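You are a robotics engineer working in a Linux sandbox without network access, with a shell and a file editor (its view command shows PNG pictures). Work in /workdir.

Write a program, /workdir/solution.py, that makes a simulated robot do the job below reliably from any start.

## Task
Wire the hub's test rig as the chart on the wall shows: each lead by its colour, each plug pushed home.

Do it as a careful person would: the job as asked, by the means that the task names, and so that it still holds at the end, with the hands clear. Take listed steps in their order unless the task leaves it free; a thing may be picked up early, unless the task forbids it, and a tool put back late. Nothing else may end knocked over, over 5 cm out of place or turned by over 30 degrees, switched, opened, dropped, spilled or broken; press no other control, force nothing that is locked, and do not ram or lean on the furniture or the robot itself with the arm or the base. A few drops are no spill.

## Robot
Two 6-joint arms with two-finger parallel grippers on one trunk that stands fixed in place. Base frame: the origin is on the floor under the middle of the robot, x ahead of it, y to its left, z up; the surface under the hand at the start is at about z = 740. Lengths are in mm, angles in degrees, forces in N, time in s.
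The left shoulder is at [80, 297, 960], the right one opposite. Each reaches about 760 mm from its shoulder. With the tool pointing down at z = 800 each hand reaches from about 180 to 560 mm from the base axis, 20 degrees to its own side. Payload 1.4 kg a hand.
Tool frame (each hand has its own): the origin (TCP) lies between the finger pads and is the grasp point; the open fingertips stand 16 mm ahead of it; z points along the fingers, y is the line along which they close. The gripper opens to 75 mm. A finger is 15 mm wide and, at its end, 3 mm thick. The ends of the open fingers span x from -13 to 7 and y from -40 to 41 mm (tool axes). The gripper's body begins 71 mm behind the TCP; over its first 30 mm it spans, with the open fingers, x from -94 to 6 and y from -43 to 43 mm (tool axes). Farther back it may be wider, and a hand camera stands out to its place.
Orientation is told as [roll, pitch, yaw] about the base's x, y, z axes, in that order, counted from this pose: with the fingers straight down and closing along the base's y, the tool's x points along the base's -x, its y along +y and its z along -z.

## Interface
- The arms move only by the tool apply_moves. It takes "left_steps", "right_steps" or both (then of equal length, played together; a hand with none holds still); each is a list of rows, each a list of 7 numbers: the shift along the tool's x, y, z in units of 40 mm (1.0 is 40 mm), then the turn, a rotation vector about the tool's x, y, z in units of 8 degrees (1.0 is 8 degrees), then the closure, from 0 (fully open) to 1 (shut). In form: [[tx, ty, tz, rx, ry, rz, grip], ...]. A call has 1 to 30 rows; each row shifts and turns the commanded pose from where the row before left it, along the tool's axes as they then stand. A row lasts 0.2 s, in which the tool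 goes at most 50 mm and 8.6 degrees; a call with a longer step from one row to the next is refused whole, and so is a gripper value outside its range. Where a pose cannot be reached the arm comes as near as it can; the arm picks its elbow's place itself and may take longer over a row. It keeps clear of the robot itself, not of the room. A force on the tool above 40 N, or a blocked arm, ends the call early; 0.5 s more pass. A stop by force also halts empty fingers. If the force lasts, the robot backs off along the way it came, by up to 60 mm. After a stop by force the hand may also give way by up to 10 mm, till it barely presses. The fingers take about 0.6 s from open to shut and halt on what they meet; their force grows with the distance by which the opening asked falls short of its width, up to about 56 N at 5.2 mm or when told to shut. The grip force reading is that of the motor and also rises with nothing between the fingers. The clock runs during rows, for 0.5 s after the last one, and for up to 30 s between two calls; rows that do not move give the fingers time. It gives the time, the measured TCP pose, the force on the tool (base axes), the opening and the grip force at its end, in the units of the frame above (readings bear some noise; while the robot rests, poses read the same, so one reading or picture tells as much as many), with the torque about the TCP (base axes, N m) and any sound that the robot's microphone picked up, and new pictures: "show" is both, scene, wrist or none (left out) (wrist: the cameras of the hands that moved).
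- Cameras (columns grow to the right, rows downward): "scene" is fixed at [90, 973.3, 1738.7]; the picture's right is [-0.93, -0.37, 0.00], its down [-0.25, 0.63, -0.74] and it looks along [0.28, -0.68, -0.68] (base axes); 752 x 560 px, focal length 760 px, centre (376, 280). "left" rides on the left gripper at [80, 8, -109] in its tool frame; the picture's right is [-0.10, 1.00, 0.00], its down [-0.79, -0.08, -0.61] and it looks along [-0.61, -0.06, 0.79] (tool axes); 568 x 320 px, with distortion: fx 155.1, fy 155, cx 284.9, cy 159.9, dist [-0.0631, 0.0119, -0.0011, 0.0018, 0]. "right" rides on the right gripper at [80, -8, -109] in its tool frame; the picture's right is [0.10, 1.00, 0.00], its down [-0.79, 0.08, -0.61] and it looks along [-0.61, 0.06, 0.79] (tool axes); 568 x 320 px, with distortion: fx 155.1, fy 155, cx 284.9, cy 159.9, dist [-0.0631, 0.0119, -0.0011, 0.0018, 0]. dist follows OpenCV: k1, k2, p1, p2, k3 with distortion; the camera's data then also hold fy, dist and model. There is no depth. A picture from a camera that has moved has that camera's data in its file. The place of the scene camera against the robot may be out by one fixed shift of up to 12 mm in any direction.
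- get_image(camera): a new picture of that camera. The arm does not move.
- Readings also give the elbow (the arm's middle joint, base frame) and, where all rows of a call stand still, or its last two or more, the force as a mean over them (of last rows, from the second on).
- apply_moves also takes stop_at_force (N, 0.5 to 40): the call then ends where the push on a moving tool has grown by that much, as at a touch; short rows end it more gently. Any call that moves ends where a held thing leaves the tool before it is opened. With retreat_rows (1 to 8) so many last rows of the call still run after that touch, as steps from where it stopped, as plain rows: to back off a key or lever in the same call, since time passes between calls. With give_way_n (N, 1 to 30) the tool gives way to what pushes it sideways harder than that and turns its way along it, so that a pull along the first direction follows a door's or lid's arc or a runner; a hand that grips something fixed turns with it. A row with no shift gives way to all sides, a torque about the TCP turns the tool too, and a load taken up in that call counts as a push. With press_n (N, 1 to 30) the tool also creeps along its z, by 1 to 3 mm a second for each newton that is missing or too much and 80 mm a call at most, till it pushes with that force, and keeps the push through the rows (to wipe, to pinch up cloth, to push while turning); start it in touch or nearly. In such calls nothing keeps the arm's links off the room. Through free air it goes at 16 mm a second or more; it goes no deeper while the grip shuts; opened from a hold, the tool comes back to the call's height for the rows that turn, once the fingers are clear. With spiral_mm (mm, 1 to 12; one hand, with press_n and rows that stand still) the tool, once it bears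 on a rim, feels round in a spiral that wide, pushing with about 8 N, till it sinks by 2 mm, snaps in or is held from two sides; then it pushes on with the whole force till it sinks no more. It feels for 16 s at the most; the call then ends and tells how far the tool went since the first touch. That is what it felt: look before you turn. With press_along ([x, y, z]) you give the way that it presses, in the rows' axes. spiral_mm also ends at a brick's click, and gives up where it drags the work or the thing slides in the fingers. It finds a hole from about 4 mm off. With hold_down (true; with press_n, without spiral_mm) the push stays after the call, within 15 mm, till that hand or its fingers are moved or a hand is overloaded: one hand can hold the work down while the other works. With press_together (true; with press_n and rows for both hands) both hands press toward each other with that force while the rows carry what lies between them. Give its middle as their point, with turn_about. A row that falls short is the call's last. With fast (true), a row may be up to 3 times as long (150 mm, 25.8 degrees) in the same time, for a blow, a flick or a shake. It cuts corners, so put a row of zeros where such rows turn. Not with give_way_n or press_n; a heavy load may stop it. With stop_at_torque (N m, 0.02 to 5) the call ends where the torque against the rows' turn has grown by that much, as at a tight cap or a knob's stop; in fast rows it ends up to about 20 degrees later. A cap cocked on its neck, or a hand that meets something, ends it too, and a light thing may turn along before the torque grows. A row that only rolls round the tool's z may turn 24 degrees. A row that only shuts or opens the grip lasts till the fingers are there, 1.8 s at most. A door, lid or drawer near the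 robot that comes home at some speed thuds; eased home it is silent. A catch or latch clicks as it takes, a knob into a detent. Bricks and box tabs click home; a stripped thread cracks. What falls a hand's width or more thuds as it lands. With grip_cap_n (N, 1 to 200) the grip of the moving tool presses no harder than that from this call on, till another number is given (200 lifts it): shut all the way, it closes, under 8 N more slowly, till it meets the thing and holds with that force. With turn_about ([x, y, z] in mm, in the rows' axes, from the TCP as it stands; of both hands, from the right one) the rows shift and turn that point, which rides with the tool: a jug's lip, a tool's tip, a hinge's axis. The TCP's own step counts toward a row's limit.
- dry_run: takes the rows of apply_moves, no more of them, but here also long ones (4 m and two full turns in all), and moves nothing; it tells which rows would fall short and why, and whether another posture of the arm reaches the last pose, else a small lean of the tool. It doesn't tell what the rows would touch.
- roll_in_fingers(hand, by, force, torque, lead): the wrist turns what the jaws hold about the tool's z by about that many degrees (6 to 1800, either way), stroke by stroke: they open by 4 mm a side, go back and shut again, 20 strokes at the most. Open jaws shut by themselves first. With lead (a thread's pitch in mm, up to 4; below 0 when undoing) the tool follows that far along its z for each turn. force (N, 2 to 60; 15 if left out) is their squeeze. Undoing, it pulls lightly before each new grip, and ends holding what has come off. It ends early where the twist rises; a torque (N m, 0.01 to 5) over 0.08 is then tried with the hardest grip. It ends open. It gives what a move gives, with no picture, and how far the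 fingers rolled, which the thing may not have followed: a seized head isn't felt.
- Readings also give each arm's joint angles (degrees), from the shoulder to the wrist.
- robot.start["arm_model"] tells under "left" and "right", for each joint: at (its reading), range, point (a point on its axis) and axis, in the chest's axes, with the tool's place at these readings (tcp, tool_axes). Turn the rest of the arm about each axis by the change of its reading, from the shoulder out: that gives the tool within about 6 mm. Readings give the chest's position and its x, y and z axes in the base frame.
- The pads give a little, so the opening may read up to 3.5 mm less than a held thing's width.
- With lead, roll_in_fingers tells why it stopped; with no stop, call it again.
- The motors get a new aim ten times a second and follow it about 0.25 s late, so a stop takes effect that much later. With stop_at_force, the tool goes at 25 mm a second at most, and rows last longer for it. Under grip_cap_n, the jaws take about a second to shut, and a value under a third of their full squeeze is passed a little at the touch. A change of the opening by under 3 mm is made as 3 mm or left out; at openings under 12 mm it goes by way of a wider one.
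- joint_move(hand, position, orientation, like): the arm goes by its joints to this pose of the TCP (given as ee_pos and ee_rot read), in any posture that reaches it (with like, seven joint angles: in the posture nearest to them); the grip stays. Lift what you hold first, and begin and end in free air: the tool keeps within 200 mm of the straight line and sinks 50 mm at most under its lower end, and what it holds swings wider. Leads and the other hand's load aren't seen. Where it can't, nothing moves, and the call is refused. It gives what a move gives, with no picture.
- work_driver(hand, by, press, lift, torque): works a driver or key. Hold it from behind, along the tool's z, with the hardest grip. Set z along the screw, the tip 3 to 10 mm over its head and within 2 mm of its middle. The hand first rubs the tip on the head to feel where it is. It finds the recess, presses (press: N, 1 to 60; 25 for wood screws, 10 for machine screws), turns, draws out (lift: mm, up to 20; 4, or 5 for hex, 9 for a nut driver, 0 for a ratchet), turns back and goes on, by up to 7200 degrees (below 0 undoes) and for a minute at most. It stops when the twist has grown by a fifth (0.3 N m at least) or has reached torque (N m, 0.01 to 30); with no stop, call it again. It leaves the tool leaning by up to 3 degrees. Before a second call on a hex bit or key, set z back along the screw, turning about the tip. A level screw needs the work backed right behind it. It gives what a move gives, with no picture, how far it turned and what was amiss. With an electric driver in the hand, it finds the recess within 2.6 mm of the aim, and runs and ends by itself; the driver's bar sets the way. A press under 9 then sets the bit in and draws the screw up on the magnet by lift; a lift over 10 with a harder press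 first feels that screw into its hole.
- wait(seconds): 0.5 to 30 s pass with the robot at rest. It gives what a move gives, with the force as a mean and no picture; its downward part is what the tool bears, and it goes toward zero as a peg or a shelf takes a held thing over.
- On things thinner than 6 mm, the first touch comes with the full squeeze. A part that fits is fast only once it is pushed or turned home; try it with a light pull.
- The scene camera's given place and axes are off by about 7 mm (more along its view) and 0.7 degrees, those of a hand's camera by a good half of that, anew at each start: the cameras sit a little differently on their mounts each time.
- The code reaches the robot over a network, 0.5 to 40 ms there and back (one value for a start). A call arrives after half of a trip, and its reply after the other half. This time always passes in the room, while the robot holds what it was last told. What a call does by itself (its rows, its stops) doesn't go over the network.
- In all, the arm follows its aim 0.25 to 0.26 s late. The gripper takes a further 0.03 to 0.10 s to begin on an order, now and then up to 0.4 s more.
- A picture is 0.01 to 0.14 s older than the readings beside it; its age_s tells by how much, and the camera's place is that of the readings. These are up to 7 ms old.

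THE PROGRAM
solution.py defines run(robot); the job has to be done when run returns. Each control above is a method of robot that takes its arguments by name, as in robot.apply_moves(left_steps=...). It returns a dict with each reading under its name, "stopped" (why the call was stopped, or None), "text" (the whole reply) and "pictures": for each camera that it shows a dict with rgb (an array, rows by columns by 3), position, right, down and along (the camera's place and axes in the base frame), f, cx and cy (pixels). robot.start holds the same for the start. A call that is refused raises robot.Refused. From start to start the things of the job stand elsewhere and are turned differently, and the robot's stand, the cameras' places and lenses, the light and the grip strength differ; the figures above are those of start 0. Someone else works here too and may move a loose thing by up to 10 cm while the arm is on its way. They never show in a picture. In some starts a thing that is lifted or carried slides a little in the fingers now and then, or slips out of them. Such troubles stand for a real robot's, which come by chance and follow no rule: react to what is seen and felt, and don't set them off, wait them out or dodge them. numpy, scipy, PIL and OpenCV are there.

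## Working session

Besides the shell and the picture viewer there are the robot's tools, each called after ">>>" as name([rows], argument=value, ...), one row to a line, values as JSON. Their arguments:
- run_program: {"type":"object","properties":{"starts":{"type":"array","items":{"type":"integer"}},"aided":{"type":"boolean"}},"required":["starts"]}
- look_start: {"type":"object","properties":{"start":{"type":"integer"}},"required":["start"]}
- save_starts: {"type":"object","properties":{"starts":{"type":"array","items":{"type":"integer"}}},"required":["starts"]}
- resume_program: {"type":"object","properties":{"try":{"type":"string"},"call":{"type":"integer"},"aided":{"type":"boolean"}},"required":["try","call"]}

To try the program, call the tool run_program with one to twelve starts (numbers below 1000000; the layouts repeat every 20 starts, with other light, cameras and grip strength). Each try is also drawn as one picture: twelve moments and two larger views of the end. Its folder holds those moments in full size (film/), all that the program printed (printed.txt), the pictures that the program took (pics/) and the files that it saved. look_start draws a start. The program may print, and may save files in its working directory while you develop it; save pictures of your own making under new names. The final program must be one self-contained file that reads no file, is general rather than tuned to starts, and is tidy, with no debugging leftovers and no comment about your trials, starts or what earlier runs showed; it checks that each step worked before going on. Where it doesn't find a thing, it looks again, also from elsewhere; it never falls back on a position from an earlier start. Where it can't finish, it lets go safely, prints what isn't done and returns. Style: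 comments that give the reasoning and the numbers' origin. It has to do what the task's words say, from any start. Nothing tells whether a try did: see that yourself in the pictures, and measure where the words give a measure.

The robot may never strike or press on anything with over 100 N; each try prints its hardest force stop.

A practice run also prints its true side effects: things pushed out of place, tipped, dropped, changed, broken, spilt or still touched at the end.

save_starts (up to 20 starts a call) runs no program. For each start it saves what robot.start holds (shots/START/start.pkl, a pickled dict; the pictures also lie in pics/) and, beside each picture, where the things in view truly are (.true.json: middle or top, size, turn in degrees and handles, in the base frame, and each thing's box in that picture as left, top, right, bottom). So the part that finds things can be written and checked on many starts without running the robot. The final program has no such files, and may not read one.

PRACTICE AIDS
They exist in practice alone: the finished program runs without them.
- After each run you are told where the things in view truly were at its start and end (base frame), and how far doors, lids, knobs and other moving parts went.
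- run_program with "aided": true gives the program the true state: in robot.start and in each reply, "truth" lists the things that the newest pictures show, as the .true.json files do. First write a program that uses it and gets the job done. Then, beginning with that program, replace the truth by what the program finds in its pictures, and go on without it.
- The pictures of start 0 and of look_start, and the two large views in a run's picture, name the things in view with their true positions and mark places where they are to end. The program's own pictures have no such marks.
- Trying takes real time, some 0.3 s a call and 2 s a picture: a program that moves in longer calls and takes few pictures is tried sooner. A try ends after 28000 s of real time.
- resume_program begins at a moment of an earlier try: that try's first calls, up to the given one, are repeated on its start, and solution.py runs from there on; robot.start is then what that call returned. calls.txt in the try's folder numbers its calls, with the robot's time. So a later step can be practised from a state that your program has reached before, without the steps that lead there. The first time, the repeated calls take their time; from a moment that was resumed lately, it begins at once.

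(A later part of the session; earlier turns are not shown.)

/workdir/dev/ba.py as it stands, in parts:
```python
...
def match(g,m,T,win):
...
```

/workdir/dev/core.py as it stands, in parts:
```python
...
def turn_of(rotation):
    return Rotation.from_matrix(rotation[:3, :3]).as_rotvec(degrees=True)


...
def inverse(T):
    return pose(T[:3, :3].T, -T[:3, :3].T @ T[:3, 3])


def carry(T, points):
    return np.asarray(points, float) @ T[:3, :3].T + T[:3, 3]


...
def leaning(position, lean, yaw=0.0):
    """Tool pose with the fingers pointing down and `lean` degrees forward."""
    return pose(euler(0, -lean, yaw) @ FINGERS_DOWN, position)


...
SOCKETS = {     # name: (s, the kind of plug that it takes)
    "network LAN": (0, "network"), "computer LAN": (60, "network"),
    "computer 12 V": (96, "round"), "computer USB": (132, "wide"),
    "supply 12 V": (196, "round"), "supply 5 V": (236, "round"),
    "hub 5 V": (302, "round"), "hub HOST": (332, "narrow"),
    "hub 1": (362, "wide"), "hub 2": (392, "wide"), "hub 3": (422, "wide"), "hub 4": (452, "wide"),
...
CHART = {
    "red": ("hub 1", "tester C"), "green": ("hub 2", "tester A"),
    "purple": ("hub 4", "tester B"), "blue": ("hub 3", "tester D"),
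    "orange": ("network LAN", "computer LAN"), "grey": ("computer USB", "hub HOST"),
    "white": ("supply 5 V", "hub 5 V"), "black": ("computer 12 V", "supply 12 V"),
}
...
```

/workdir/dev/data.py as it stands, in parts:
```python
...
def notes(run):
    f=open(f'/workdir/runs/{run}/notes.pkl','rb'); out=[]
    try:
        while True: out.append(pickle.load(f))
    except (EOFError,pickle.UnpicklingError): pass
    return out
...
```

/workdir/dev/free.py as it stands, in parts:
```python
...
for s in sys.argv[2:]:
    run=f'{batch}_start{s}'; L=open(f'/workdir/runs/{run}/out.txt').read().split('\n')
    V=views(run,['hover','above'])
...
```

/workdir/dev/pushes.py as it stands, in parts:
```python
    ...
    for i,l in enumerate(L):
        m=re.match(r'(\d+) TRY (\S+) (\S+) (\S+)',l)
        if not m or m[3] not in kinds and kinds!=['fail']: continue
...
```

```bash
cd /workdir && python3 dev/story.py 020 0 2 6 7 16 8 17 19
```

```text
== 0
38 hub4/ (-88,-573,-1) ROOM:red4 R[-13/25] c1.2 g14.6 >(-99,-580,-1)
51 hub1/ (-69,-476,23) L g15.0 tpP! DONE@74
77 tC (-21,-523,-1) R g11.1 tpP! DONE@102
102 tA/ (-125,-405,-13) R g11.1 tpP! DONE@137
127 hub2 (-116,-360,47) L g14.6 tpP! DONE@167
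152 hub4/ (-72,-621,-52) R c0.7 g14.6h2 t tp tpP! DONE@214
199 PULL hub4True14.60 w6 w11 tpP! DONE@246 | 262 NOTFOUND purple
268 PULL hub4True14.80 w6 w11 tpP! DONE@312
300 tB (-174,-509,-73) R[-92/25r] c1.4 g0.0 >(-193,-431,-73)
317 tB (-219,-443,-92) R[-13/25r] c1.1 g11.2 >(-185,-525,-55)
330 tB (-189,-529,-66) R[-13/10] c1.1 g11.2 >(-125,-569,-20)
343 tB (-130,-577,-38) R g11.2 tpP! DONE@398
366 hub3/ (-119,-680,-24) R g14.6 t tpP! DONE@427
393 tD (-148,-694,-86) R[-56/25] c1.3 g0.0 >(-80,-641,-20)
406 tD (-99,-659,-61) R g11.2 tpP! DONE@470
429 pc12V/ (-90,-9,-1) ROOM:orange22 L[-13/25] c1.0 g8.3 >(-50,-112,1)
446 pc12V/ (-82,-3,13) ROOM:orange67 L[-13/25] c1.0 g8.7 >(-106,-73,13)
459 netLAN/ (-113,-100,0) L c1.1 g12.8 tpP! DONE@527
480 pcLAN (-121,-144,-44)
484 pc12V/ (-77,-75,-18) ROOM:orange4 L[-13/25] c1.2 g8.7 >(-50,-89,-18)
497 pcLAN (-125,-148,-65) L g12.8 tpP! DONE@569
518 sup5V/ (-29,-312,-17) ROOM:grey37 L[-13/25] c0.9 g8.3h2 >(-106,-326,-17)
533 pcUSB/ (-90,-214,-13) L g14.8 tpP! DONE@608
554 hubHOST (-98,-258,-46) L g11.1 tpP! DONE@632
577 sup5V/ (-97,-318,-3) L g8.3 tpP! DONE@656
601 PULL sup5VTrue8.50 w6 tpP! DONE@685
633 hub5V (-192,-391,-91) L g8.7 tpP! DONE@712
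656 sup12V/ (-61,-105,-54) L g8.2 tpP! DONE@737
677 pc12V (-47,-89,55) L g8.3 tpP! DONE@763 END 16 783.10
== 2
38 hub4/ (-70,-543,4) ROOM:red7 R[-13/25] c1.0 g11.3 >(-71,-632,3)
51 hub4/ (-70,-543,3) ROOM:red38 R[-13/25] c1.1 g14.6 >(-64,-606,3)
64 tA/ (-62,-398,16) ROOM:red29 R[-13/25] c0.9 g11.3 >(-106,-391,16)
77 tC/ (-116,-502,-8) R g11.3 tpP! DONE@101
102 hub1 (-112,-453,55) R g14.9 tpP! DONE@128
127 tA/ (-102,-393,17) R c0.5 g11.3 tpP! DONE@154
149 hub2 (-75,-358,44) R g14.6 tpP! DONE@179
172 hub4/ (-63,-608,0) R g14.9 tpP! DONE@203
192 tB (-72,-641,-49) R g11.0 tp tpP! DONE@236
222 hub3/ (-63,-654,37) R g14.9 tpP! DONE@264
245 tD (-51,-679,-59) R g11.0 tp tpP! DONE@296
275 sup12V/ (-170,-47,24) ROOM:orange4 L[-13/25] c1.0 g8.6 >(-148,-68,24)
288 netLAN/ (-85,-89,21) L g12.7 tpP! DONE@338
311 pcLAN (-68,-129,-48) L g12.7 tpP! DONE@363
333 sup5V/ (-47,-232,-11) ROOM:grey62 R[-13/25] c0.9 g8.6 >(-78,-369,-10)
351 sup5V/ (-43,-231,-1) ROOM:grey91 R[-13/25] c1.0 g8.6 >(-57,-343,-1)
365 hubHOST/ (-108,-243,20) R g11.0 tpP! DONE@436
389 pcUSB (-112,-190,41) L g14.6 tpPP! DONE@471
417 sup5V/ (-69,-364,-30) R g8.6 tpP! DONE@499
437 hub5V (-108,-370,-89) R[-13/25r] c1.0 g8.6 >(-95,-362,-55)
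450 hub5V (-100,-362,-86) R[-13/25r] c0.9 g8.4 >(-95,-362,-55)
463 hub5V (-102,-363,-86) R[-13/25r] c1.0 g8.4 >(-95,-362,-55)
476 hub5V (-100,-363,-87) R[-13/25r] c0.9 g8.4 >(-95,-362,-55)
489 hub5V (-101,-362,-86) R[-13/25r] c0.9 g8.6 >(-95,-362,-55)
502 hub5V (-99,-363,-87) R[-13/25r] c1.0 g8.4 >(-95,-362,-55)
517 PULL sup5VTrue8.60 w6 w11 tpP! DONE@651
551 hub5V (-212,-349,-114) R[-13/25r] c0.9 g8.6 >(-200,-290,-20)
564 hub5V (-224,-283,-95) R[-13/25r] c1.0~ g8.6 >(-185,-266,-20)
579 hub5V (-191,-280,-71) R[-13/10] c1.0 g8.6 >(-110,-326,-20)
592 hub5V (-110,-325,-18) R~ g8.6 t tpP! DONE@753
629 sup12V/ (-147,-69,21) L g8.6 tpP! DONE@782
652 pc12V (-194,-16,99) L[-13/25r] c1.2 g8.6 >(-95,-86,55)^
665 pc12V (-94,-83,55) L g8.4 tpP! DONE@831 END 16 852.50
== 6
38 tA/ (-97,-403,25) ROOM:red13 R[-13/25] c0.9 g11.2 >(-120,-396,25)
51 tC/ (-27,-503,0) R g11.2 tpP! DONE@69
72 hub1 (-42,-460,28) R g14.8 tpP! DONE@92
95 tA/ (-120,-394,31) R g11.2 tpP! DONE@120
119 hub2 (-118,-366,58) R g14.8 tpP! DONE@144
140 hub4/ (-133,-560,15) R g14.9 tpP! DONE@170
163 tB (-124,-609,-61) R g11.2 tpP! DONE@195
185 hub3/ (-133,-643,3) R g14.8 tpP! DONE@220
207 tD (-143,-675,-78) R g11.2 tp tp tpP! DONE@258
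243 pc12V/ (-79,16,-5) ROOM:orange52 L[-13/25] c1.1 g8.5 >(-50,-121,-5)
260 pc12V/ (-76,23,30) ROOM:orange85 L[-13/25] c0.9 g8.6 >(-106,-68,30)
273 netLAN/ (-104,-104,9) L g12.8 tpP! DONE@320
296 pcLAN (-103,-153,-46)
300 pc12V/ (-81,-64,-18) ROOM:orange15 L[-13/25] c1.7 g8.5 >(-50,-92,-18)^
315 pcLAN (-105,-156,-65) L g12.8 tpP! DONE@365
337 sup5V/ (-40,-220,-10) ROOM:grey75 L[-13/25] c0.9 g8.5 >(-71,-371,-5)
354 sup5V/ (-36,-216,9) ROOM:grey86 L c1.0 g8.5 >(-78,-328,9)
371 hubHOST/ (-115,-247,18) R g11.3 tpP! DONE@441
405 pcUSB (-109,-185,45) L g14.8 tpP! DONE@469
427 sup5V/ (-72,-354,-32) L g8.6 tpP! DONE@494
449 hub5V (-110,-367,-90) L g8.6 tpP! DONE@522
475 sup12V/ (-83,-123,-51) L g8.6 tpP! DONE@550 | 528 NOTFOUND black
534 PULL sup12VTrue8.60 w6 tpP! DONE@618
569 pc12V (-162,-48,54) L g8.3 tpP! DONE@644 END 16 664.90
== 7
38 hub1/ (-30,-472,-20) R g14.8 tpP! DONE@52
60 PULL hub1True14.80 w6 tpP! DONE@83
98 tC (-247,-442,-93) R[-13/25r] c1.1 g11.2 >(-80,-512,-55)
111 tC (-79,-513,-51) R g11.2 t tpP! DONE@139
141 tA/ (-107,-403,-6) R g11.2 tpP! DONE@167
165 hub2 (-105,-358,57) R g14.8 t tpP! DONE@197
193 hub4/ (-138,-554,20) R g14.8 tpP! DONE@223
217 tB (-97,-617,-41) R g11.2 tpP! DONE@248
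239 hub3/ (-108,-672,-60) R g14.8 tpP! DONE@274
261 tD (-155,-657,-83) R g11.2 tp tpP! DONE@308
293 sup12V/ (-145,-32,28) ROOM:orange24 L[-13/25] c1.1 g8.4 >(-50,-108,28)
308 pc12V/ (-51,-110,14)
322 pcLAN (-125,-152,-23)
328 pc12V/ (-51,-110,14)
342 netLAN/ (-125,-152,-23) L[-68/25] c1.4 g1.3 >(-188,-123,-23)
359 netLAN/ (-188,-124,-26) L c0.5~ <365 reach> g13.0 <369 reach> t tpPP! DONE@424
398 PULL netLANTrue13.00 w6 tpP! DONE@452
429 pcLAN (-198,-95,-83) L c0.8~ g13.0 tpPP! DONE@487
456 sup5V/ (-112,-289,-29) ROOM:grey25 R[-13/25] c1.0 g8.6 >(-78,-366,-29)
470 hubHOST/ (-95,-230,47) R g11.2 tpP! DONE@541
496 pcUSB (-111,-187,49) L g14.8 tpP! DONE@569
519 sup5V/ (-86,-339,-30) R g8.4 tpP! DONE@597
545 hub5V (-141,-349,-107) R[-13/25r] c1.0~ g8.8 >(-95,-362,-55)
560 hub5V (-95,-362,-72) R[-13/25] c0.9 g8.4 >(-80,-338,-20)
573 hub5V (-78,-349,-47) R g8.6 tpP! DONE@667
604 pc12V (-101,-103,-2) L g8.6 tpP! DONE@698
629 sup12V (-125,39,59) L[-188/25r] c1.7 g1.4 >(-149,-68,59)
644 sup12V (-173,-27,100) L[-44/25r] c1.2~ g4.4
654 sup12V (-172,-32,98) L[-56/25r] c1.2~ g1.2 >(-165,-71,93)
667 sup12V (-169,-64,102) L[-44/25r] c1.2 g3.6 >(-140,-158,20)
687 sup12V (-177,-96,68) L[-13/25] c1.0 g8.6 >(-95,-130,20)
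710 sup12V (-84,-100,-22) L~ g8.6 t FAIL(g8.6) w6 >(-95,-136,0)^
739 PULL pc12VTrue8.60 w6 tpP! DONE@866
774 sup12V (-192,-254,-84) L g8.6 tpPPP <800  the force on the tool>P FAIL(g8.6) w6 w11 w16 w22 >(-110,-148,0)^
813 sup12V (-101,-160,-83) L~ g8.6 tpP! DONE@953 END 16 973.70
== 16
38 hub4/ (-106,-562,13)
42 hub1/ (-133,-471,19) R g14.8 tpP! DONE@60
67 tC (-120,-520,-59)
71 hub4/ (-106,-562,13)
75 tC (-120,-520,-59) R g11.0 tpP! DONE@94
97 tA/ (-124,-410,-11) R g11.0 tpP! DONE@120
120 hub2 (-118,-364,61) R g14.8 tp tpP! DONE@153
151 hub4/ (-106,-562,13) R g14.8 tpP! DONE@178
172 tB (-104,-610,-54) R g11.0 tp tpP! DONE@210
202 hub3/ (-40,-677,-19) R g14.8 tpP! DONE@235
224 tD (-68,-690,-65) R g11.0 tp tpP! DONE@269
256 pc12V/ (-178,-37,1) ROOM:orange7 L[-13/25] c1.0 g8.5 >(-176,-51,1)
269 netLAN/ (-185,-174,-4) L[-13/25] c1.1 g13.0 >(-80,-104,-4)
284 netLAN/ (-81,-104,-4) L g12.8 tpP! DONE@324
305 pcLAN (-180,-203,-98) L g12.8 t tpP! DONE@356
333 sup5V/ (-42,-308,-16) ROOM:grey35 R[-13/25] c0.9 g8.5 >(-120,-315,-16)
349 pcUSB/ (-115,-207,25) L c1.1~ g14.8 t tpP! DONE@416 | 414 NOTFOUND grey
420 PULL pcUSBTrue14.80 w6 w11 tpP! DONE@500
454 hubHOST (-213,-308,-82) R[-13/25r] c0.9 g11.0 >(-80,-332,-55)
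467 hubHOST (-79,-333,-51) R g11.0 tpP! DONE@551
492 sup5V/ (-144,-301,13) R g8.2 tpP! DONE@578
518 hub5V (-147,-348,-80) R[-13/25r] c0.9 g8.5 >(-95,-362,-55)
531 hub5V (-95,-365,-62) R g8.5 tpP! DONE@621
553 sup12V/ (-176,-76,1) L[-13/25] c1.1 g8.2 >(-95,-134,1)
568 sup12V/ (-97,-133,4) L g8.2 tpP! DONE@664
591 pc12V (-168,-30,86) L[-44/25r] c1.2 g3.5 >(-171,-70,86)
604 pc12V (-173,-68,89) L[-56/25r] c1.2 g1.0 >(-95,-96,55)
617 pc12V (-96,-96,55) L g8.5 tpP! DONE@725 END 16 745.20
== 8
38 hub4/ (-95,-541,4) ROOM:red24 R[-13/25] c1.1 g14.8 >(-120,-555,4)
51 tA/ (-82,-434,-5) ROOM:red10 R[-13/25] c1.1 g14.8 >(-64,-283,-5)
68 tA/ (-82,-437,-24) ROOM:red42 R[-13/25] c1.0 g11.0 >(-71,-339,-24)
81 tC/ (-132,-485,35) R g11.0 tpP! DONE@103
105 hub1 (-160,-454,50) R g14.8 tpP! DONE@130
130 tA/ (-71,-335,-15) R c0.6 g11.0 tpP! DONE@158
156 hub2 (-83,-274,62) R g14.8 tpP! DONE@184
180 hub4/ (-131,-516,123) R[-68/25r] c2.4~ HIGH
202 hub4/ (-89,-545,-45) R c2.6 HIGH
218 hub4/ (-128,-519,136) R[-56/25r] c3.9~ HIGH
230 hub4/ (-128,-519,138) R[-13/25r] c3.8~ g2.0
254 tB (-101,-571,-61) R c1.8 HIGH
276 tB (-75,-552,-54) R[-176/10] c1.7 g1.7 >(-105,-394,-54)
293 hub4/ (-122,-406,-62) R[-13/25] c1.2 g14.8 >(-95,-380,-20)
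308 hub4/ (-96,-382,-23) R g14.8 tpP! DONE@372
330 tB (-210,-482,-109) R[-80/25r] c1.3 g1.2 >(-187,-416,-109)
347 tB (-220,-430,-132) R[-13/10r] c1.0 g11.3 >(-140,-404,-20)
361 tB (-157,-432,-63) R[-44/10] c1.3 g1.7 >(-171,-405,-63)
374 tB (-194,-430,-89) R[-44/25r] c1.2 g3.2 >(-140,-404,-20)
387 tB (-151,-440,-55) R[-80/25r] c1.4 g0.3 >(-167,-404,-55)
404 tB (-197,-416,-83) R[-13/25r] c0.9 g11.0 >(-110,-390,-20)
420 PULL hub4True14.80 w6 tpP! DONE@525
456 tB (-192,-510,-50) R[-13/10] c1.0 g11.3 >(-140,-569,-20)
469 hub3/ (-87,-671,20) R g14.8 tpP! DONE@570
493 tD (-87,-696,-63) R g11.0 tpP! DONE@597
518 netLAN/ (-125,-129,-20) L~ <524 reach> g12.8h3 >(-80,-59,-19)
534 netLAN/ (-78,-58,-14) L g12.8 tpP! DONE@648
561 pcLAN (-149,-159,-53) L g12.8 tpP! DONE@671
582 sup5V/ (-34,-310,-3) ROOM:grey33 L[-13/25] c0.9 g8.4 >(-99,-324,-3)
595 hubHOST/ (-35,-234,-6) L g11.0 tpP! DONE@709
616 pcUSB (-31,-192,23) L g14.8 tpP! DONE@731
637 sup5V/ (-93,-318,8) L g8.1 tpP! DONE@757
660 hub5V (-80,-356,-50) L g8.4 t tpP! DONE@788
693 sup12V/ (-25,-116,-5) L[-44/25] c1.2 g1.4 >(-95,-138,-5)
710 sup12V/ (-93,-153,-36) L g8.7 tpP! DONE@830
731 pc12V (-50,-75,37) L g8.1 tpP! DONE@852
768 tB (-132,-569,-33) R[-68/25] c1.3 g2.0 >(-180,-533,-33)
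783 tB (-185,-541,-44) R[-13/10] c1.0 g11.3 >(-95,-641,-20)
796 tB (-95,-644,-27) R g11.0 tpP! DONE@930 END 16 950.70
== 17
38 hub3/ (-73,-526,17) ROOM:red18 R[-13/25] c1.2 g10.9 >(-50,-646,10)
55 hub3/ (-71,-526,14) ROOM:red52 R[-13/25] c1.4 g14.8 >(-64,-603,14)
68 tA/ (-105,-412,6) ROOM:red7 R[-13/25] c1.2 g11.3 >(-120,-405,6)
81 tC/ (-32,-424,-2) R g10.9 t tpP! DONE@104
115 hub1 (-52,-402,31) R g14.8 tpP! DONE@130
136 tA/ (-120,-404,8) R g10.9 t tpP! DONE@162
166 hub2 (-110,-367,55) R g14.8 tpP! DONE@189
192 hub4/ (-125,-557,27) R g14.8 tpP! DONE@215
214 tB (-114,-595,-58) R[-80/25] c1.5 g0.0 >(-158,-555,-58)
231 tB (-148,-552,-56) R c1.2 <236  the force on the tool> g12.1h7 >(-110,-581,-20)
245 tB (-116,-627,-58) R g10.9 tpP! DONE@278
268 hub3/ (-59,-638,-65) R g14.8 tp tp tpPP! DONE@325
312 tD (-61,-585,-19) R c1.3 g10.9 tp tpP! DONE@360
349 pc12V/ (-142,-33,-1) ROOM:orange23 L[-13/25] c0.9 g8.6 >(-183,-47,-1)
362 netLAN/ (-95,-108,2) L g12.9 tpP! DONE@404
388 pcLAN (-109,-158,-44) L g12.9 t tpP! DONE@435
418 sup5V/ (-40,-297,-32) ROOM:grey11 L[-13/25] c1.0 g8.2 >(-78,-373,-32)
431 sup5V/ (-38,-296,-24) ROOM:grey50 L[-13/25] c0.9 g8.2 >(-64,-345,-24)
444 hubHOST/ (-99,-236,-17) R g10.9 tpP! DONE@492
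467 pcUSB (-91,-188,47) L HIGH
477 pcUSB (-80,-194,49) L HIGH
487 pcUSB (-72,-199,47) L HIGH
497 pcUSB (-62,-205,45) L g14.8 t tpP! DONE@566
529 sup5V/ (-63,-343,-29) L g8.6 tpP! DONE@590
550 hub5V (-77,-373,-52) L g8.2 tpP! DONE@618
578 sup12V/ (-151,-70,12) L <583  the force on the tool> g15.2
589 sup12V/ (-150,-71,12) L c1.2 g8.2 tp tp tp tp tp tp tp FAIL(g8.2) w6 >(-95,-136,0)^
675 sup12V/ (-97,-132,13) L g8.6 tpP! DONE@735
700 pc12V (-176,-34,91) L[-44/25r] c1.2~ g3.9 >(-95,-96,55)
713 pc12V (-95,-96,58) L g8.6 tpP! DONE@778 END 16 798.40
== 19
38 hub4/ (-40,-543,-31) ROOM:red27 R[-13/25] c0.9 g11.2 >(-57,-661,-32)
55 hub4/ (-37,-541,-13) ROOM:red65 R[-44/25] c1.3 g1.4 >(-57,-618,-13)
68 tC/ (-50,-445,-3) R g11.2 tpP! DONE@88
93 hub1 (-45,-400,21) R g14.8 tpP! DONE@111
115 tA/ (-114,-428,22) R[-56/25] c1.3 g0.4 >(-160,-445,22)
130 tA/ (-153,-450,16) R c1.4 g11.2 t tpP! DONE@160
161 hub2 (-140,-359,67) R g14.7 tpP! DONE@186
184 hub4/ (-57,-618,-13) R g14.7 tpP! DONE@211
207 tB (-67,-657,-51) R g11.2 tpP! DONE@238
230 hub3/ (-75,-683,8) R g14.8 t tpP! DONE@268
259 tD (-88,-694,-70) R~ g11.2 tp tpP! DONE@304
291 pc12V/ (-46,-7,23) ROOM:orange27 L[-13/25] c0.9 HIGH
301 pc12V/ (-47,-7,23) ROOM:orange27 L[-44/25] c1.2 g1.6 >(-50,-107,23)
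314 pc12V/ (-56,-11,26) ROOM:orange56 L[-13/25] c0.9 g8.7 >(-64,-74,26)
341 pcLAN (-69,-129,-5) L[-44/25] c1.5 g1.5 >(-65,-24,-5)
354 netLAN/ (-65,-20,7)
358 pc12V/ (-58,-79,-22) ROOM:orange5 L[-13/25] c1.0 g8.6 >(-50,-86,-22)
375 netLAN/ (-58,-19,18) L g12.8 tpP! DONE@426
402 pcLAN (-78,-150,-46) L g12.8 tpP! DONE@450
424 hub5V/ (-48,-249,-21) ROOM:grey82 L c1.0 g8.2 >(-99,-361,-21)
441 sup5V/ (-95,-254,-5) ROOM:grey56 L[-13/25] c1.0 g8.7 >(-71,-338,-5)
454 hubHOST/ (-145,-236,26) L g11.2 tpP! DONE@508
477 pcUSB (-160,-194,73) L[-13/25] c0.9 g14.8 >(-80,-132,20)
490 pcUSB (-89,-121,57) L g14.8 tpP! DONE@550
512 sup5V/ (-73,-339,-13) L g8.6 tpP! DONE@575
536 hub5V (-90,-368,-94) L g8.2 tpP! DONE@600
557 sup12V/ (-62,-106,-35) L g8.6 tpP! DONE@628 | 611 NOTFOUND black
617 PULL sup12VTrue8.60 w6 tpP! DONE@696
654 pc12V (-137,-13,55) L[-68/25] c1.4 g0.0 >(-170,-63,55)
667 pc12V (-184,-56,73) L g8.7 tpP! DONE@741 END 16 761.70
```

```bash
cd /workdir && cat dev/when.py dev/dbg.py; grep -h "NOT FOUND" runs/020_start*/out.txt; python3 dev/when.py 020 9 orange | tail -30
```

```text
from data import *
# when.py batch start colour : truth changes of that colour's plugs
run=f'{sys.argv[1]}_start{sys.argv[2]}'; last=None
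for k in notes(run):
    tr=[t for t in k['truth'] or [] if sys.argv[3] in t['name'] and 'plug' in t['name']]
    if not tr: continue
    cur=[(t['name'].split()[1],*np.round(C.carry(C.inverse(k['rig']),t['centre'])/4)*4,round(t['yaw']+90),t.get('tilt')) for t in tr]
    raw=np.array([t['centre'] for t in tr])
    if last is None or raw.shape==last.shape and np.abs(raw-last).max()>4:
        print(k['n'],k['tag'],k['side'],k['tool'][:3,3].round(),[' '.join(map(str,c)) for c in cur]); last=raw
    elif raw.shape!=last.shape and len(raw)>len(last): last=raw
import pickle, numpy as np, time
np.set_printoptions(precision=2,suppress=True,linewidth=200)
R=None; out=None
def fmt(x):
    if isinstance(x,(float,np.floating)): return '%.2f'%x
    if isinstance(x,(list,tuple)): return '('+' '.join(map(fmt,x))+')'
    return str(x)
def log(*a):
    if out: print(R.n,*map(fmt,a),file=out,flush=True)
def odd(r): return [l for l in r['text'].split('\n') if not l.startswith(('left_','right_','chest','time','left j','right j','stops so'))]
def dump(x): pickle.dump(x,R.f); R.f.flush()
def note(a,v,tag):
    dump(dict(n=R.n,tag=tag,side=a.side,T=v.T,tool=v.tool,fixed=v.fixed,marks=getattr(v,'landmarks',0),state=a.state.copy(),gap=v.gap,mount=a.mount(),rig=a.rig_pose(),q=a.angles(),truth=R.truth))
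def truth(word):
    return [(t['name'].split()[1],t['centre'],t['yaw']+90,t.get('tilt')) for t in (R.truth or []) if word in t['name'] and 'plug' in t['name']]
class Recorder:
    def __init__(s,robot):
        s._r=robot; s.start=robot.start; s.Refused=robot.Refused; s.n=0; s.truth=robot.start.get('truth'); s.f=open('notes.pkl','wb')
    def __getattr__(s,name):
        def f(**kw):
            s.n+=1; r=getattr(s._r,name)(**kw)
            if r.get('truth'): s.truth=r['truth']
            return r
        return f
def record(robot):
    global R,out
    R=Recorder(robot); out=open('out.txt','w'); return R
def layout(robot):
    key=lambda s: np.r_[s['left_ee_pos'],s['right_ee_pos']]
    d=[np.linalg.norm(key(pickle.load(open(f'/workdir/shots/{k}/start.pkl','rb')))-key(robot.start)) for k in range(20)]
    log('layout',int(np.argmin(d)),min(d)); return int(np.argmin(d))
262 NOT FOUND purple ()
414 NOT FOUND grey ((wide (528.00 105.00 788.00) 0.00 90) (narrow (519.00 106.00 797.00) 18.00 101))
823 NOT FOUND black ((round (500.00 362.00 745.00) 244.00 90) (round (528.00 241.00 788.00) 180.00 90))
891 NOT FOUND black ((round (193.00 267.00 742.00) -3.00 85) (round (528.00 241.00 788.00) 180.00 90))
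611 NOT FOUND black ((round (523.00 241.00 745.00) -40.00 90) (round (528.00 141.00 788.00) -1.00 91))
528 NOT FOUND black ((round (527.00 169.00 745.00) -56.00 90) (round (528.00 92.00 788.00) -2.00 90))
3 survey left [-114. -112.  123.] ['network -144.0 -136.0 -40.0 21 90', 'network -132.0 -172.0 -40.0 23 88']
388 lay left [ -71. -110.  -21.] ['network -132.0 -148.0 -40.0 12 90', 'network -124.0 -172.0 -40.0 23 88']
432 far left [-55.  -1.  28.] ['network -36.0 -0.0 20.0 0 88', 'network -100.0 -168.0 -40.0 -31 85']
434 standoff left [-42.  -1.   6.] ['network -24.0 -0.0 -4.0 -1 87', 'network -100.0 -168.0 -40.0 -31 85']
438 touch left [-33.  -0.  12.] ['network -16.0 -0.0 4.0 0 88', 'network -100.0 -168.0 -40.0 -32 85']
440 probe left [-29.  -0.  11.] ['network -12.0 -0.0 4.0 0 89', 'network -96.0 -168.0 -40.0 -32 85']
442 push left [-23.  -0.  11.] ['network -4.0 -0.0 4.0 0 90', 'network -96.0 -168.0 -40.0 -32 85']
454 far left [-53. -60.  28.] ['network -4.0 -0.0 4.0 0 90', 'network -36.0 -60.0 24.0 -1 84']
456 standoff left [-41. -61.   6.] ['network -4.0 -0.0 4.0 0 90', 'network -24.0 -60.0 0.0 -1 83']
467 touch left [-36. -60.  15.] ['network -4.0 -0.0 4.0 0 90', 'network -20.0 -60.0 8.0 0 81']
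471 push left [-31. -60.  12.] ['network -4.0 -0.0 4.0 0 90', 'network -12.0 -60.0 8.0 0 83']
476 push left [-26. -60.  10.] ['network -4.0 -0.0 4.0 0 90', 'network -8.0 -60.0 4.0 -1 86']
886 standoff left [ -44. -165.    7.] ['network -8.0 0.0 4.0 0 90', 'network -12.0 -64.0 4.0 15 90']
888 standoff left [ -41. -172.    7.] ['network -8.0 -0.0 4.0 2 90', 'network -36.0 -72.0 -20.0 -14 28']
896 standoff left [ -38. -191.   14.] ['network -40.0 -16.0 -36.0 33 78', 'network -40.0 -80.0 -16.0 0 47']
913 touch left [ -30. -191.   13.] ['network -36.0 -20.0 -36.0 32 79', 'network -44.0 -80.0 -12.0 3 56']
915 back left [ -37. -188.    9.] ['network -36.0 -20.0 -36.0 26 79', 'network -40.0 -84.0 -16.0 -2 36']
922 touch left [ -30. -192.   14.] ['network -32.0 -20.0 -36.0 30 79', 'network -44.0 -84.0 -12.0 13 53']
924 back left [ -36. -189.   10.] ['network -32.0 -20.0 -36.0 24 79', 'network -40.0 -84.0 -16.0 -2 36']
930 touch left [ -30. -190.   14.] ['network -32.0 -20.0 -36.0 28 79', 'network -44.0 -84.0 -12.0 12 50']
932 back left [ -35. -187.   10.] ['network -32.0 -20.0 -36.0 21 79', 'network -40.0 -84.0 -20.0 -3 32']
940 touch left [ -29. -190.   14.] ['network -28.0 -20.0 -36.0 26 79', 'network -44.0 -84.0 -12.0 8 52']
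942 back left [ -35. -187.   11.] ['network -32.0 -20.0 -36.0 21 79', 'network -44.0 -84.0 -20.0 -2 33']
947 touch left [ -29. -191.   14.] ['network -28.0 -24.0 -36.0 26 79', 'network -44.0 -84.0 -12.0 -8 54']
949 back left [ -38. -187.    9.] ['network -28.0 -20.0 -36.0 19 79', 'network -44.0 -84.0 -20.0 -7 35']
955 touch left [ -29. -190.   14.] ['network -28.0 -24.0 -36.0 24 79', 'network -44.0 -84.0 -12.0 -4 51']
957 back left [ -36. -187.   11.] ['network -28.0 -20.0 -36.0 18 79', 'network -44.0 -84.0 -20.0 -4 35']
960 lay left [-117. -126.  -15.] ['network -20.0 -4.0 -40.0 -42 90', 'network -56.0 -56.0 -36.0 -19 80']
963 inspect left [-61.  42.  37.] ['network -16.0 -4.0 -40.0 -44 90', 'network -52.0 -44.0 -32.0 -2 78']
```

```bash
cd /workdir && sed -n '/^318 /,/^376 /p' runs/020_start13/out.txt | grep -v " miss \| spots " | cut -c1-260
```

```text
318 SIGHT computer LAN (([ -70.37 -117.14  -77.08] 8.87 15)) truth ((network (529.00 337.00 788.00) 180.00 90) (network (467.00 231.00 748.00) 109.00 81))
318 free [0.23 0.51 4.71] 1.11 8.61 7.55
318 GRASP left (-13.20 40.00 False) 0.77 
322 down [-0.14  0.15  0.22] [-1.31  0.75  0.64] [-1.   0.4  3.1]
324 shut True 13.20 0.21
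324 TRY computer_LAN network 0
328 short 0.28 -0.14
328 slid [-1.38 -0.06 -0.3   0.19 -1.69  0.56] 0.01
329 pull [0. 0. 0.]
331 touch [-3.92  0.41 -1.73] rot [0.3  1.59 0.13] F [-4.4  1.3  1.1] 13.00 
335 pull [0. 0. 0.]
337 touch [-2.04 -0.47  2.17] rot [ 0.29  2.64 -0.09] F [-0.8  0.4  1.7] 13.00 
339 probe [-1.87 -0.47  2.07] rot [ 0.25  2.63 -0.03] F [-5.3  0.8  0.4] 13.00 
347 short -0.19 -0.24
348 pull [-0.1  0.   0. ]
350 touch [-3.86 -0.16 -1.75] rot [ 0.38  2.1  -0.18] F [-5.5  0.4  0.8] 13.00 
354 pull [0. 0. 0.]
356 touch [-2.34 -0.12  1.67] rot [ 0.52  2.74 -0.28] F [-5.3  1.   3.4] 13.00 
358 probe [-0.79 -0.07  1.66] rot [ 0.48  2.54 -0.21] F [-3.2  0.4  1.3] 13.00 
360 push [ 1.07 -0.15  1.44] rot [ 0.05  2.26 -0.08] F [-6.2  0.3  0.8] 13.00 
362 push [ 1.66 -0.02  0.36] rot [ 0.02  6.89 -0.1 ] F [-7.   1.6 -3.1] 13.00 
363 halt left (stopped in row 11 (left hand): the arm was blocked; the commanded pose is now the measured one)
365 push [ 2.86 -0.03  0.08] rot [-0.06  2.53 -0.35] F [ 1.2  0.8 -0.6] 13.00 
366 halt left (stopped in row 15 (left hand): the arm was blocked; the commanded pose is now the measured one)
368 push [ 2.7   0.07 -3.02] rot [-0.12  9.3  -0.24] F [-0.4  0.1 -0.4] 13.00 
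368 FAILED computer LAN 13.00
369 withdraw 6 [12.51 -1.49  2.49] 13.00 
369 ASIDE [-65. -60.   0.] False True
```

```bash
cd /workdir && python3 dev/when.py 020 18 black | tail -32; cat dev/full.py; cat dev/data.py; ls runs/020_start18/pics | grep scene
```

```text
3 survey left [-140. -125.  121.] ['round -96.0 4.0 -44.0 10 90', 'round -88.0 -36.0 -44.0 10 90']
453 lay left [ -74. -124.  -20.] ['round -84.0 4.0 -40.0 32 90', 'round -64.0 -120.0 -28.0 9 90']
456 hover left [ -55. -159.   31.] ['round -88.0 4.0 -40.0 35 90', 'round -56.0 -120.0 -36.0 8 87']
470 lay left [-96. -83. -18.] ['round -84.0 -76.0 -28.0 34 91', 'round -56.0 -120.0 -40.0 18 90']
473 hover left [-54. -98.  31.] ['round -84.0 -76.0 -40.0 32 90', 'round -56.0 -120.0 -40.0 19 90']
483 far left [-57.  -2.  28.] ['round -68.0 -72.0 -40.0 -11 90', 'round -72.0 -120.0 -40.0 -20 90']
508 far left [-52. -62.  30.] ['round -64.0 -60.0 -36.0 174 90', 'round -72.0 -96.0 -36.0 139 90']
780 far left [ -52. -196.   30.] ['round -48.0 -72.0 -36.0 227 90', 'round -36.0 -192.0 24.0 179 88']
782 standoff left [ -39. -194.    7.] ['round -40.0 -72.0 -36.0 237 90', 'round -24.0 -192.0 0.0 180 87']
787 touch left [ -30. -196.   14.] ['round -40.0 -72.0 -36.0 239 90', 'round -16.0 -192.0 8.0 179 87']
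791 push left [ -22. -196.   13.] ['round -36.0 -72.0 -36.0 244 90', 'round -8.0 -192.0 8.0 180 89']
832 pull left [ -68. -196.   59.] ['round -28.0 -76.0 -36.0 224 90', 'round -56.0 -192.0 52.0 180 91']
835 pull left [-112. -131.  228.] ['round -120.0 -140.0 -28.0 15 50', 'round -100.0 -128.0 224.0 182 100']
838 pull left [-151.  -66.  397.] ['round -264.0 -108.0 100.0 -5 27', 'round -140.0 -64.0 396.0 184 121']
841 pull left [-160.  -67.  294.] ['round -112.0 -4.0 -8.0 -17 16', 'round -148.0 -64.0 292.0 183 111']
844 pull left [-151. -197.  125.] ['round -336.0 -160.0 -112.0 6 13', 'round -140.0 -196.0 116.0 180 90']
847 far left [ -49. -198.   27.] ['round -352.0 -164.0 -64.0 -8 54', 'round -36.0 -196.0 20.0 180 89']
849 standoff left [ -38. -195.    6.] ['round -352.0 -164.0 -56.0 -8 64', 'round -24.0 -192.0 0.0 180 88']
855 touch left [ -30. -196.   13.] ['round -352.0 -164.0 -52.0 -7 76', 'round -16.0 -192.0 8.0 180 88']
857 probe left [ -26. -196.   13.] ['round -352.0 -164.0 -44.0 0 93', 'round -12.0 -192.0 8.0 180 88']
859 push left [ -21. -196.   12.] ['round -340.0 -168.0 -44.0 -3 85', 'round -8.0 -192.0 8.0 180 90']
from data import *
# full.py batch scale cols start:n[:tag] ... : whole hand pictures, upright
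sc=float(sys.argv[2]); ims=[]
for a in sys.argv[4:]:
    s,n,*t=a.split(':'); run=f'{sys.argv[1]}_start{s}'
    if '-' in n: V=views(run,t[0].split(',') if t else None,*map(int,n.split('-')))
    else: V=views(run,t[0].split(',') if t else None,int(n),int(n)+30)[:1]
    ims+=[label(cv2.resize(np.clip(v.rgb*150/np.percentile(v.grey,80),0,255)[::-1,::-1][70:,70:-70],None,fx=sc,fy=sc,interpolation=cv2.INTER_CUBIC),f'{s}:{v.n} {v.tag}') for v in V]
save('a',grid(ims,int(sys.argv[3])))
import sys,pickle,json,glob,os; sys.path.insert(0,'/workdir/dev')
import numpy as np, cv2
import core as C
np.set_printoptions(precision=2,suppress=True,linewidth=190)
def notes(run):
    f=open(f'/workdir/runs/{run}/notes.pkl','rb'); out=[]
    try:
        while True: out.append(pickle.load(f))
    except (EOFError,pickle.UnpicklingError): pass
    return out
def files(run): return sorted((f for f in glob.glob(f'/workdir/runs/{run}/pics/*.png') if 'scene' not in f and int(os.path.basename(f).split('_')[0])>0),key=lambda f:int(os.path.basename(f).split('_')[0]))
def views(run,tags=None,lo=0,hi=1e9):
    N=notes(run); Fs=files(run); out=[]
    for k,f in zip(N,Fs):
        if (tags is None or k['tag'] in tags) and lo<=k['n']<=hi:
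            p=json.load(open(f[:-3]+'json')); p['rgb']=cv2.imread(f)[...,::-1]
            v=C.View(p); v.__dict__.update(k); out.append(v)
    return out
def save(name,rgb): cv2.imwrite('/workdir/dev/'+name+'.png',np.clip(rgb,0,255).astype(np.uint8)[...,::-1])
def crop(v,P,w=84,h=56,sc=3.4,img=None):
    u=v.project(P); return cv2.resize(cv2.getRectSubPix(v.rgb if img is None else img,(w,h),tuple(map(float,u)))[::-1,::-1],None,fx=sc,fy=sc,interpolation=cv2.INTER_CUBIC)
def grid(ims,cols):
    ims=list(ims)
    while len(ims)%cols: ims.append(0*ims[0])
    return np.vstack([np.hstack(ims[i:i+cols]) for i in range(0,len(ims),cols)])
def label(im,t):
    im=np.ascontiguousarray(np.clip(im,0,255).astype(np.uint8)); cv2.putText(im,t,(3,12),0,0.42,(255,255,0),1); return im
000_scene.json
000_scene.png
888_scene.json
888_scene.png
891_scene.json
891_scene.png
894_scene.json
894_scene.png
897_scene.json
897_scene.png
900_scene.json
900_scene.png
```

```bash
cd /workdir && cat > dev/pulls.py <<'EOF'
from data import *
import re
col={s:c for c,ss in C.CHART.items() for s in ss}
for s in sys.argv[2:]:
    run=f'{sys.argv[1]}_start{s}'; N=notes(run)
    for l in open(f'/workdir/runs/{run}/out.txt'):
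        m=re.match(r'(\d+) PULL (.*) True',l)
        if not m: continue
        n=int(m[1]); c=col[m[2]]; out=[]
        for k in [k for k in N if k['n']>=n-1][:8]:
            tr=[C.carry(C.inverse(k['rig']),t['centre']) for t in k['truth'] or [] if c in t['name'] and 'plug' in t['name']]
            if len(tr)==2:
                p=max(tr,key=lambda p:np.linalg.norm(p-k['tool'][:3,3])); out.append(f"{k['tag'][:4]}{k['tool'][:3,3].round().astype(int).tolist() if k['tag']=='pull' and 0 else ''}{p.round().astype(int).tolist()}".replace(' ',''))
        if out: print(s,n,c,m[2],' '.join(out))
EOF
cd dev; python3 pulls.py 020 0 2 6 7 9 13 16 8 18 19; grep -n "pull\|withdraw" ../runs/020_start18/out.txt | tail -3; sed -n '828,850p' ../runs/020_start18/calls.txt | cut -c1-150
```

```text
0 601 white supply 5 V shut[-91,-337,-35] pull[-93,-339,-35] pull[-157,-307,-20] pull[-183,-364,84] pull[-200,-369,-15] pull[-206,-347,-34] far[-192,-375,-37] stan[-191,-375,-37]
2 517 white supply 5 V shut[-106,-353,-37] pull[-106,-339,-37] pull[-102,-279,-24] pull[-186,-341,88] pull[-219,-390,-18] pull[-224,-325,-34] far[-213,-338,-38] stan[-214,-338,-38]
6 534 black supply 12 V shut[-6,-118,-34] pull[-9,-119,-34] pull[-43,-39,-26] pull[-259,-86,97] pull[-153,-46,-19] pull[-162,-60,-36] far[-162,-60,-36] stan[-162,-60,-36]
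7 398 orange network LAN shut[-176,-159,-36] pull[-175,-159,-36] pull[-180,-145,-30] pull[-190,-96,94] pull[-191,-101,-15] pull[-205,-94,-32] far[-191,-88,-33] stan[-192,-88,-33]
7 739 black computer 12 V shut[-92,-150,-30] pull[-101,-156,-30] pull[-191,-232,-19] pull[-193,-245,-32] far[-186,-250,-31] stan[-186,-250,-31]
9 558 grey computer USB shut[-117,-211,-42] pull[-116,-211,-42] pull[-119,-205,-35] pull[-178,-201,22] pull[-177,-142,-31] pull[-186,-137,-39] far[-183,-136,-41] stan[-183,-136,-41]
13 465 orange network LAN shut[-69,-52,-34] pull[-72,-56,-31] pull[-154,-97,2] pull[-152,-144,153] pull[-181,-157,44] pull[-195,-110,-33] far[-190,-106,-37] stan[-190,-106,-37]
16 420 grey computer USB shut[6,-127,0] pull[-42,-128,45] pull[-82,-198,218] pull[-126,-312,44] pull[-196,-296,-33] pull[-202,-290,-43] far[-194,-289,-46] stan[-194,-289,-46]
18 829 black supply 12 V shut[-35,-73,-37] pull[-30,-75,-37] pull[-118,-141,-27] pull[-266,-110,100] pull[-110,-6,-9] pull[-336,-161,-110] far[-353,-163,-62] stan[-351,-164,-55]
19 617 black supply 12 V shut[-1,-90,-35] pull[-1,-90,-36] pull[-33,-16,-25] pull[-246,-81,94] pull[-89,-3,1] pull[-128,-19,-38] far[-127,-18,-38] stan[-127,-18,-38]
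529:785 pull [ 0.   -0.01  0.  ]
545:830 withdraw 6 [ 7.8  -0.95  1.17] 8.60 snappop
553:853 pull [0. 0. 0.]
828 958.9 s apply_moves
829 958.9 s get_image
830 960.5 s apply_moves
831 961.6 s apply_moves
832 961.6 s get_image
833 961.7 s get_image
834 963.8 s apply_moves
835 963.8 s get_image
836 963.9 s get_image
837 966.0 s apply_moves
838 966.0 s get_image
839 966.0 s get_image
840 967.6 s apply_moves
841 967.6 s get_image
842 967.6 s get_image
843 970.0 s apply_moves
844 970.0 s get_image
845 970.1 s get_image
846 971.7 s apply_moves
847 971.7 s get_image
848 973.1 s apply_moves
849 973.1 s get_image
850 974.7 s apply_moves
```

```bash
cd /workdir/dev && cat > far.py <<'EOF'
from data import *
import re
rows=[]
for s in sys.argv[2:]:
    run=f'{sys.argv[1]}_start{s}'; N=notes(run); L=open(f'/workdir/runs/{run}/out.txt').read().split('\n')
    for i,l in enumerate(L):
        m=re.match(r'(\d+) TRY (\S+)',l)
        if not m: continue
        n=int(m[1]); sock=m[2].replace('_',' '); y=-C.SOCKETS[sock][0]
        end=next(x for x in L[i:] if ' DONE ' in x or ' FAILED ' in x or x=='')
        ne=int(end.split()[0]) if end else 1e9
        K=[k for k in N if n<k['n']<=ne]
        far=[k for k in K if k['tag']=='far']; so=[k for k in K if k['tag']=='standoff']
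        if not far: continue
        k=far[0]; rot=C.turn_of(k['tool']@C.inverse(C.leaning([0,0,0],40)))
        nt=sum(k['tag']=='touch' for k in K)
        rows.append((abs(k['tool'][1,3]-y),s,n,sock,(k['tool'][:3,3]-[0,y,0]).round(),rot.round(),[round(k['tool'][1,3]-y) for k in so],nt,end.split()[1] if end else ''))
rows.sort(key=lambda r:-r[0])
for r in rows[:22]: print(*r[1:])
print('failed or many')
for r in rows[22:]:
    if r[-1]!='DONE' or r[-2]>2: print(*r[1:])
EOF
python3 far.py 020 0 2 6 7 9 11 13 16 8 17 18 19
```

```text
7 368 network LAN [-226. -105.  -26.] [  0.  -0. -26.] [-2] 2 DONE
11 209 hub 2 [-170.  -44.   32.] [-1.  0. 16.] [-2, -3] 1 DONE
9 880 supply 12 V [-57.  33.  32.] [6. 2. 2.] [32, 31, 24, 5, 9] 7 FAILED
16 498 supply 5 V [-49.  -7.  31.] [-1.  2. -0.] [-5] 1 DONE
6 481 supply 12 V [-53.   7.  28.] [1. 2. 0.] [7] 1 DONE
0 372 hub 3 [-50.  -7.  29.] [-1.  2. -0.] [-7] 2 DONE
18 755 hub 5 V [-49.  -6.  31.] [-1.  1. -1.] [-2] 1 DONE
9 699 hub HOST [-52.   6.  29.] [ 1.  2. -0.] [2, 6, 6] 4 DONE
0 160 hub 4 [-49.  -6.  31.] [-1.  1. -0.] [-7] 3 DONE
8 111 hub 1 [-51.  -6.  28.] [-1.  2. -0.] [-5] 1 DONE
0 560 hub HOST [-47.   5.  30.] [1. 2. 0.] [2] 1 DONE
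6 378 hub HOST [-51.  -5.  30.] [-0.  1. -0.] [-5, -4] 1 DONE
19 563 supply 12 V [-51.   5.  27.] [ 1.  2. -0.] [6] 1 DONE
2 534 supply 5 V [-55.  -4.  27.] [-1.  1. -0.] [-6] 1 DONE
9 802 hub 5 V [-51.   4.  30.] [ 1.  2. -0.] [3] 1 DONE
2 600 hub 5 V [-58.  -4.  30.] [-0.  2. -0.] [-6] 2 DONE
13 627 supply 5 V [-52.   4.  31.] [1. 2. 0.] [6] 1 DONE
17 556 hub 5 V [-50.   4.  25.] [ 1.  0. -0.] [5, 7] 1 DONE
2 423 supply 5 V [-53.  -4.  30.] [-0.  2.  0.] [-5] 1 DONE
13 605 hub HOST [-50.   4.  31.] [ 1.  2. -1.] [2] 1 DONE
19 236 hub 3 [-50.  -4.  29.] [-1.  2. -0.] [-5] 2 DONE
2 395 computer USB [-48.  -3.  32.] [ 0.  1. -1.] [2] 1 DONE
failed or many
18 269 hub 4 [-47.  -3.  32.] [-0.  1.  0.] [-2] 1 FAILED
7 718 supply 12 V [-50.   3.  29.] [ 1.  2. -0.] [2] 1 FAILED
13 324 computer LAN [-56.   3.  32.] [ 0.  1. -0.] [0, 0] 4 FAILED
17 595 supply 12 V [-51.   3.  29.] [0. 2. 0.] [3, 3, 3, 3] 7 FAILED
7 782 supply 12 V [-50.   2.  28.] [ 1.  1. -0.] [3] 1 FAILED
13 686 computer 12 V [-53.   1.  27.] [ 0.  2. -0.] [1] 1 FAILED
11 774 hub HOST [-44.   1.  35.] [ 0.  1. -0.] [-6, -3] 3 DONE
13 384 computer LAN [-55.   1.  28.] [-0.  2. -0.] [0, 0] 2 FAILED
6 213 tester D [-43.  -1.  32.] [-0.  0.  0.] [0] 3 DONE
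18 295 hub 4 [-54.   1.  33.] [-0.  2.  0.] [-1] 7 FAILED
11 280 tester A [-53.   0.  27.] [-0.  2. -0.] [-2] 3 DONE
13 430 computer LAN [-53.  -0.  30.] [-0.  1. -0.] [-1, -1] 1 FAILED
9 288 hub 3 [-51.   0.  28.] [-0.  1. -0.] [0] 5 DONE
17 274 hub 3 [-53.  -0.  30.] [-1.  2.  0.] [-5] 3 DONE
```

```bash
cd /workdir/dev && python3 full.py 020 1.0 3 9:826-896:hover,above,lay,far,standoff,search | tail -1
```

```text
(no output)
```

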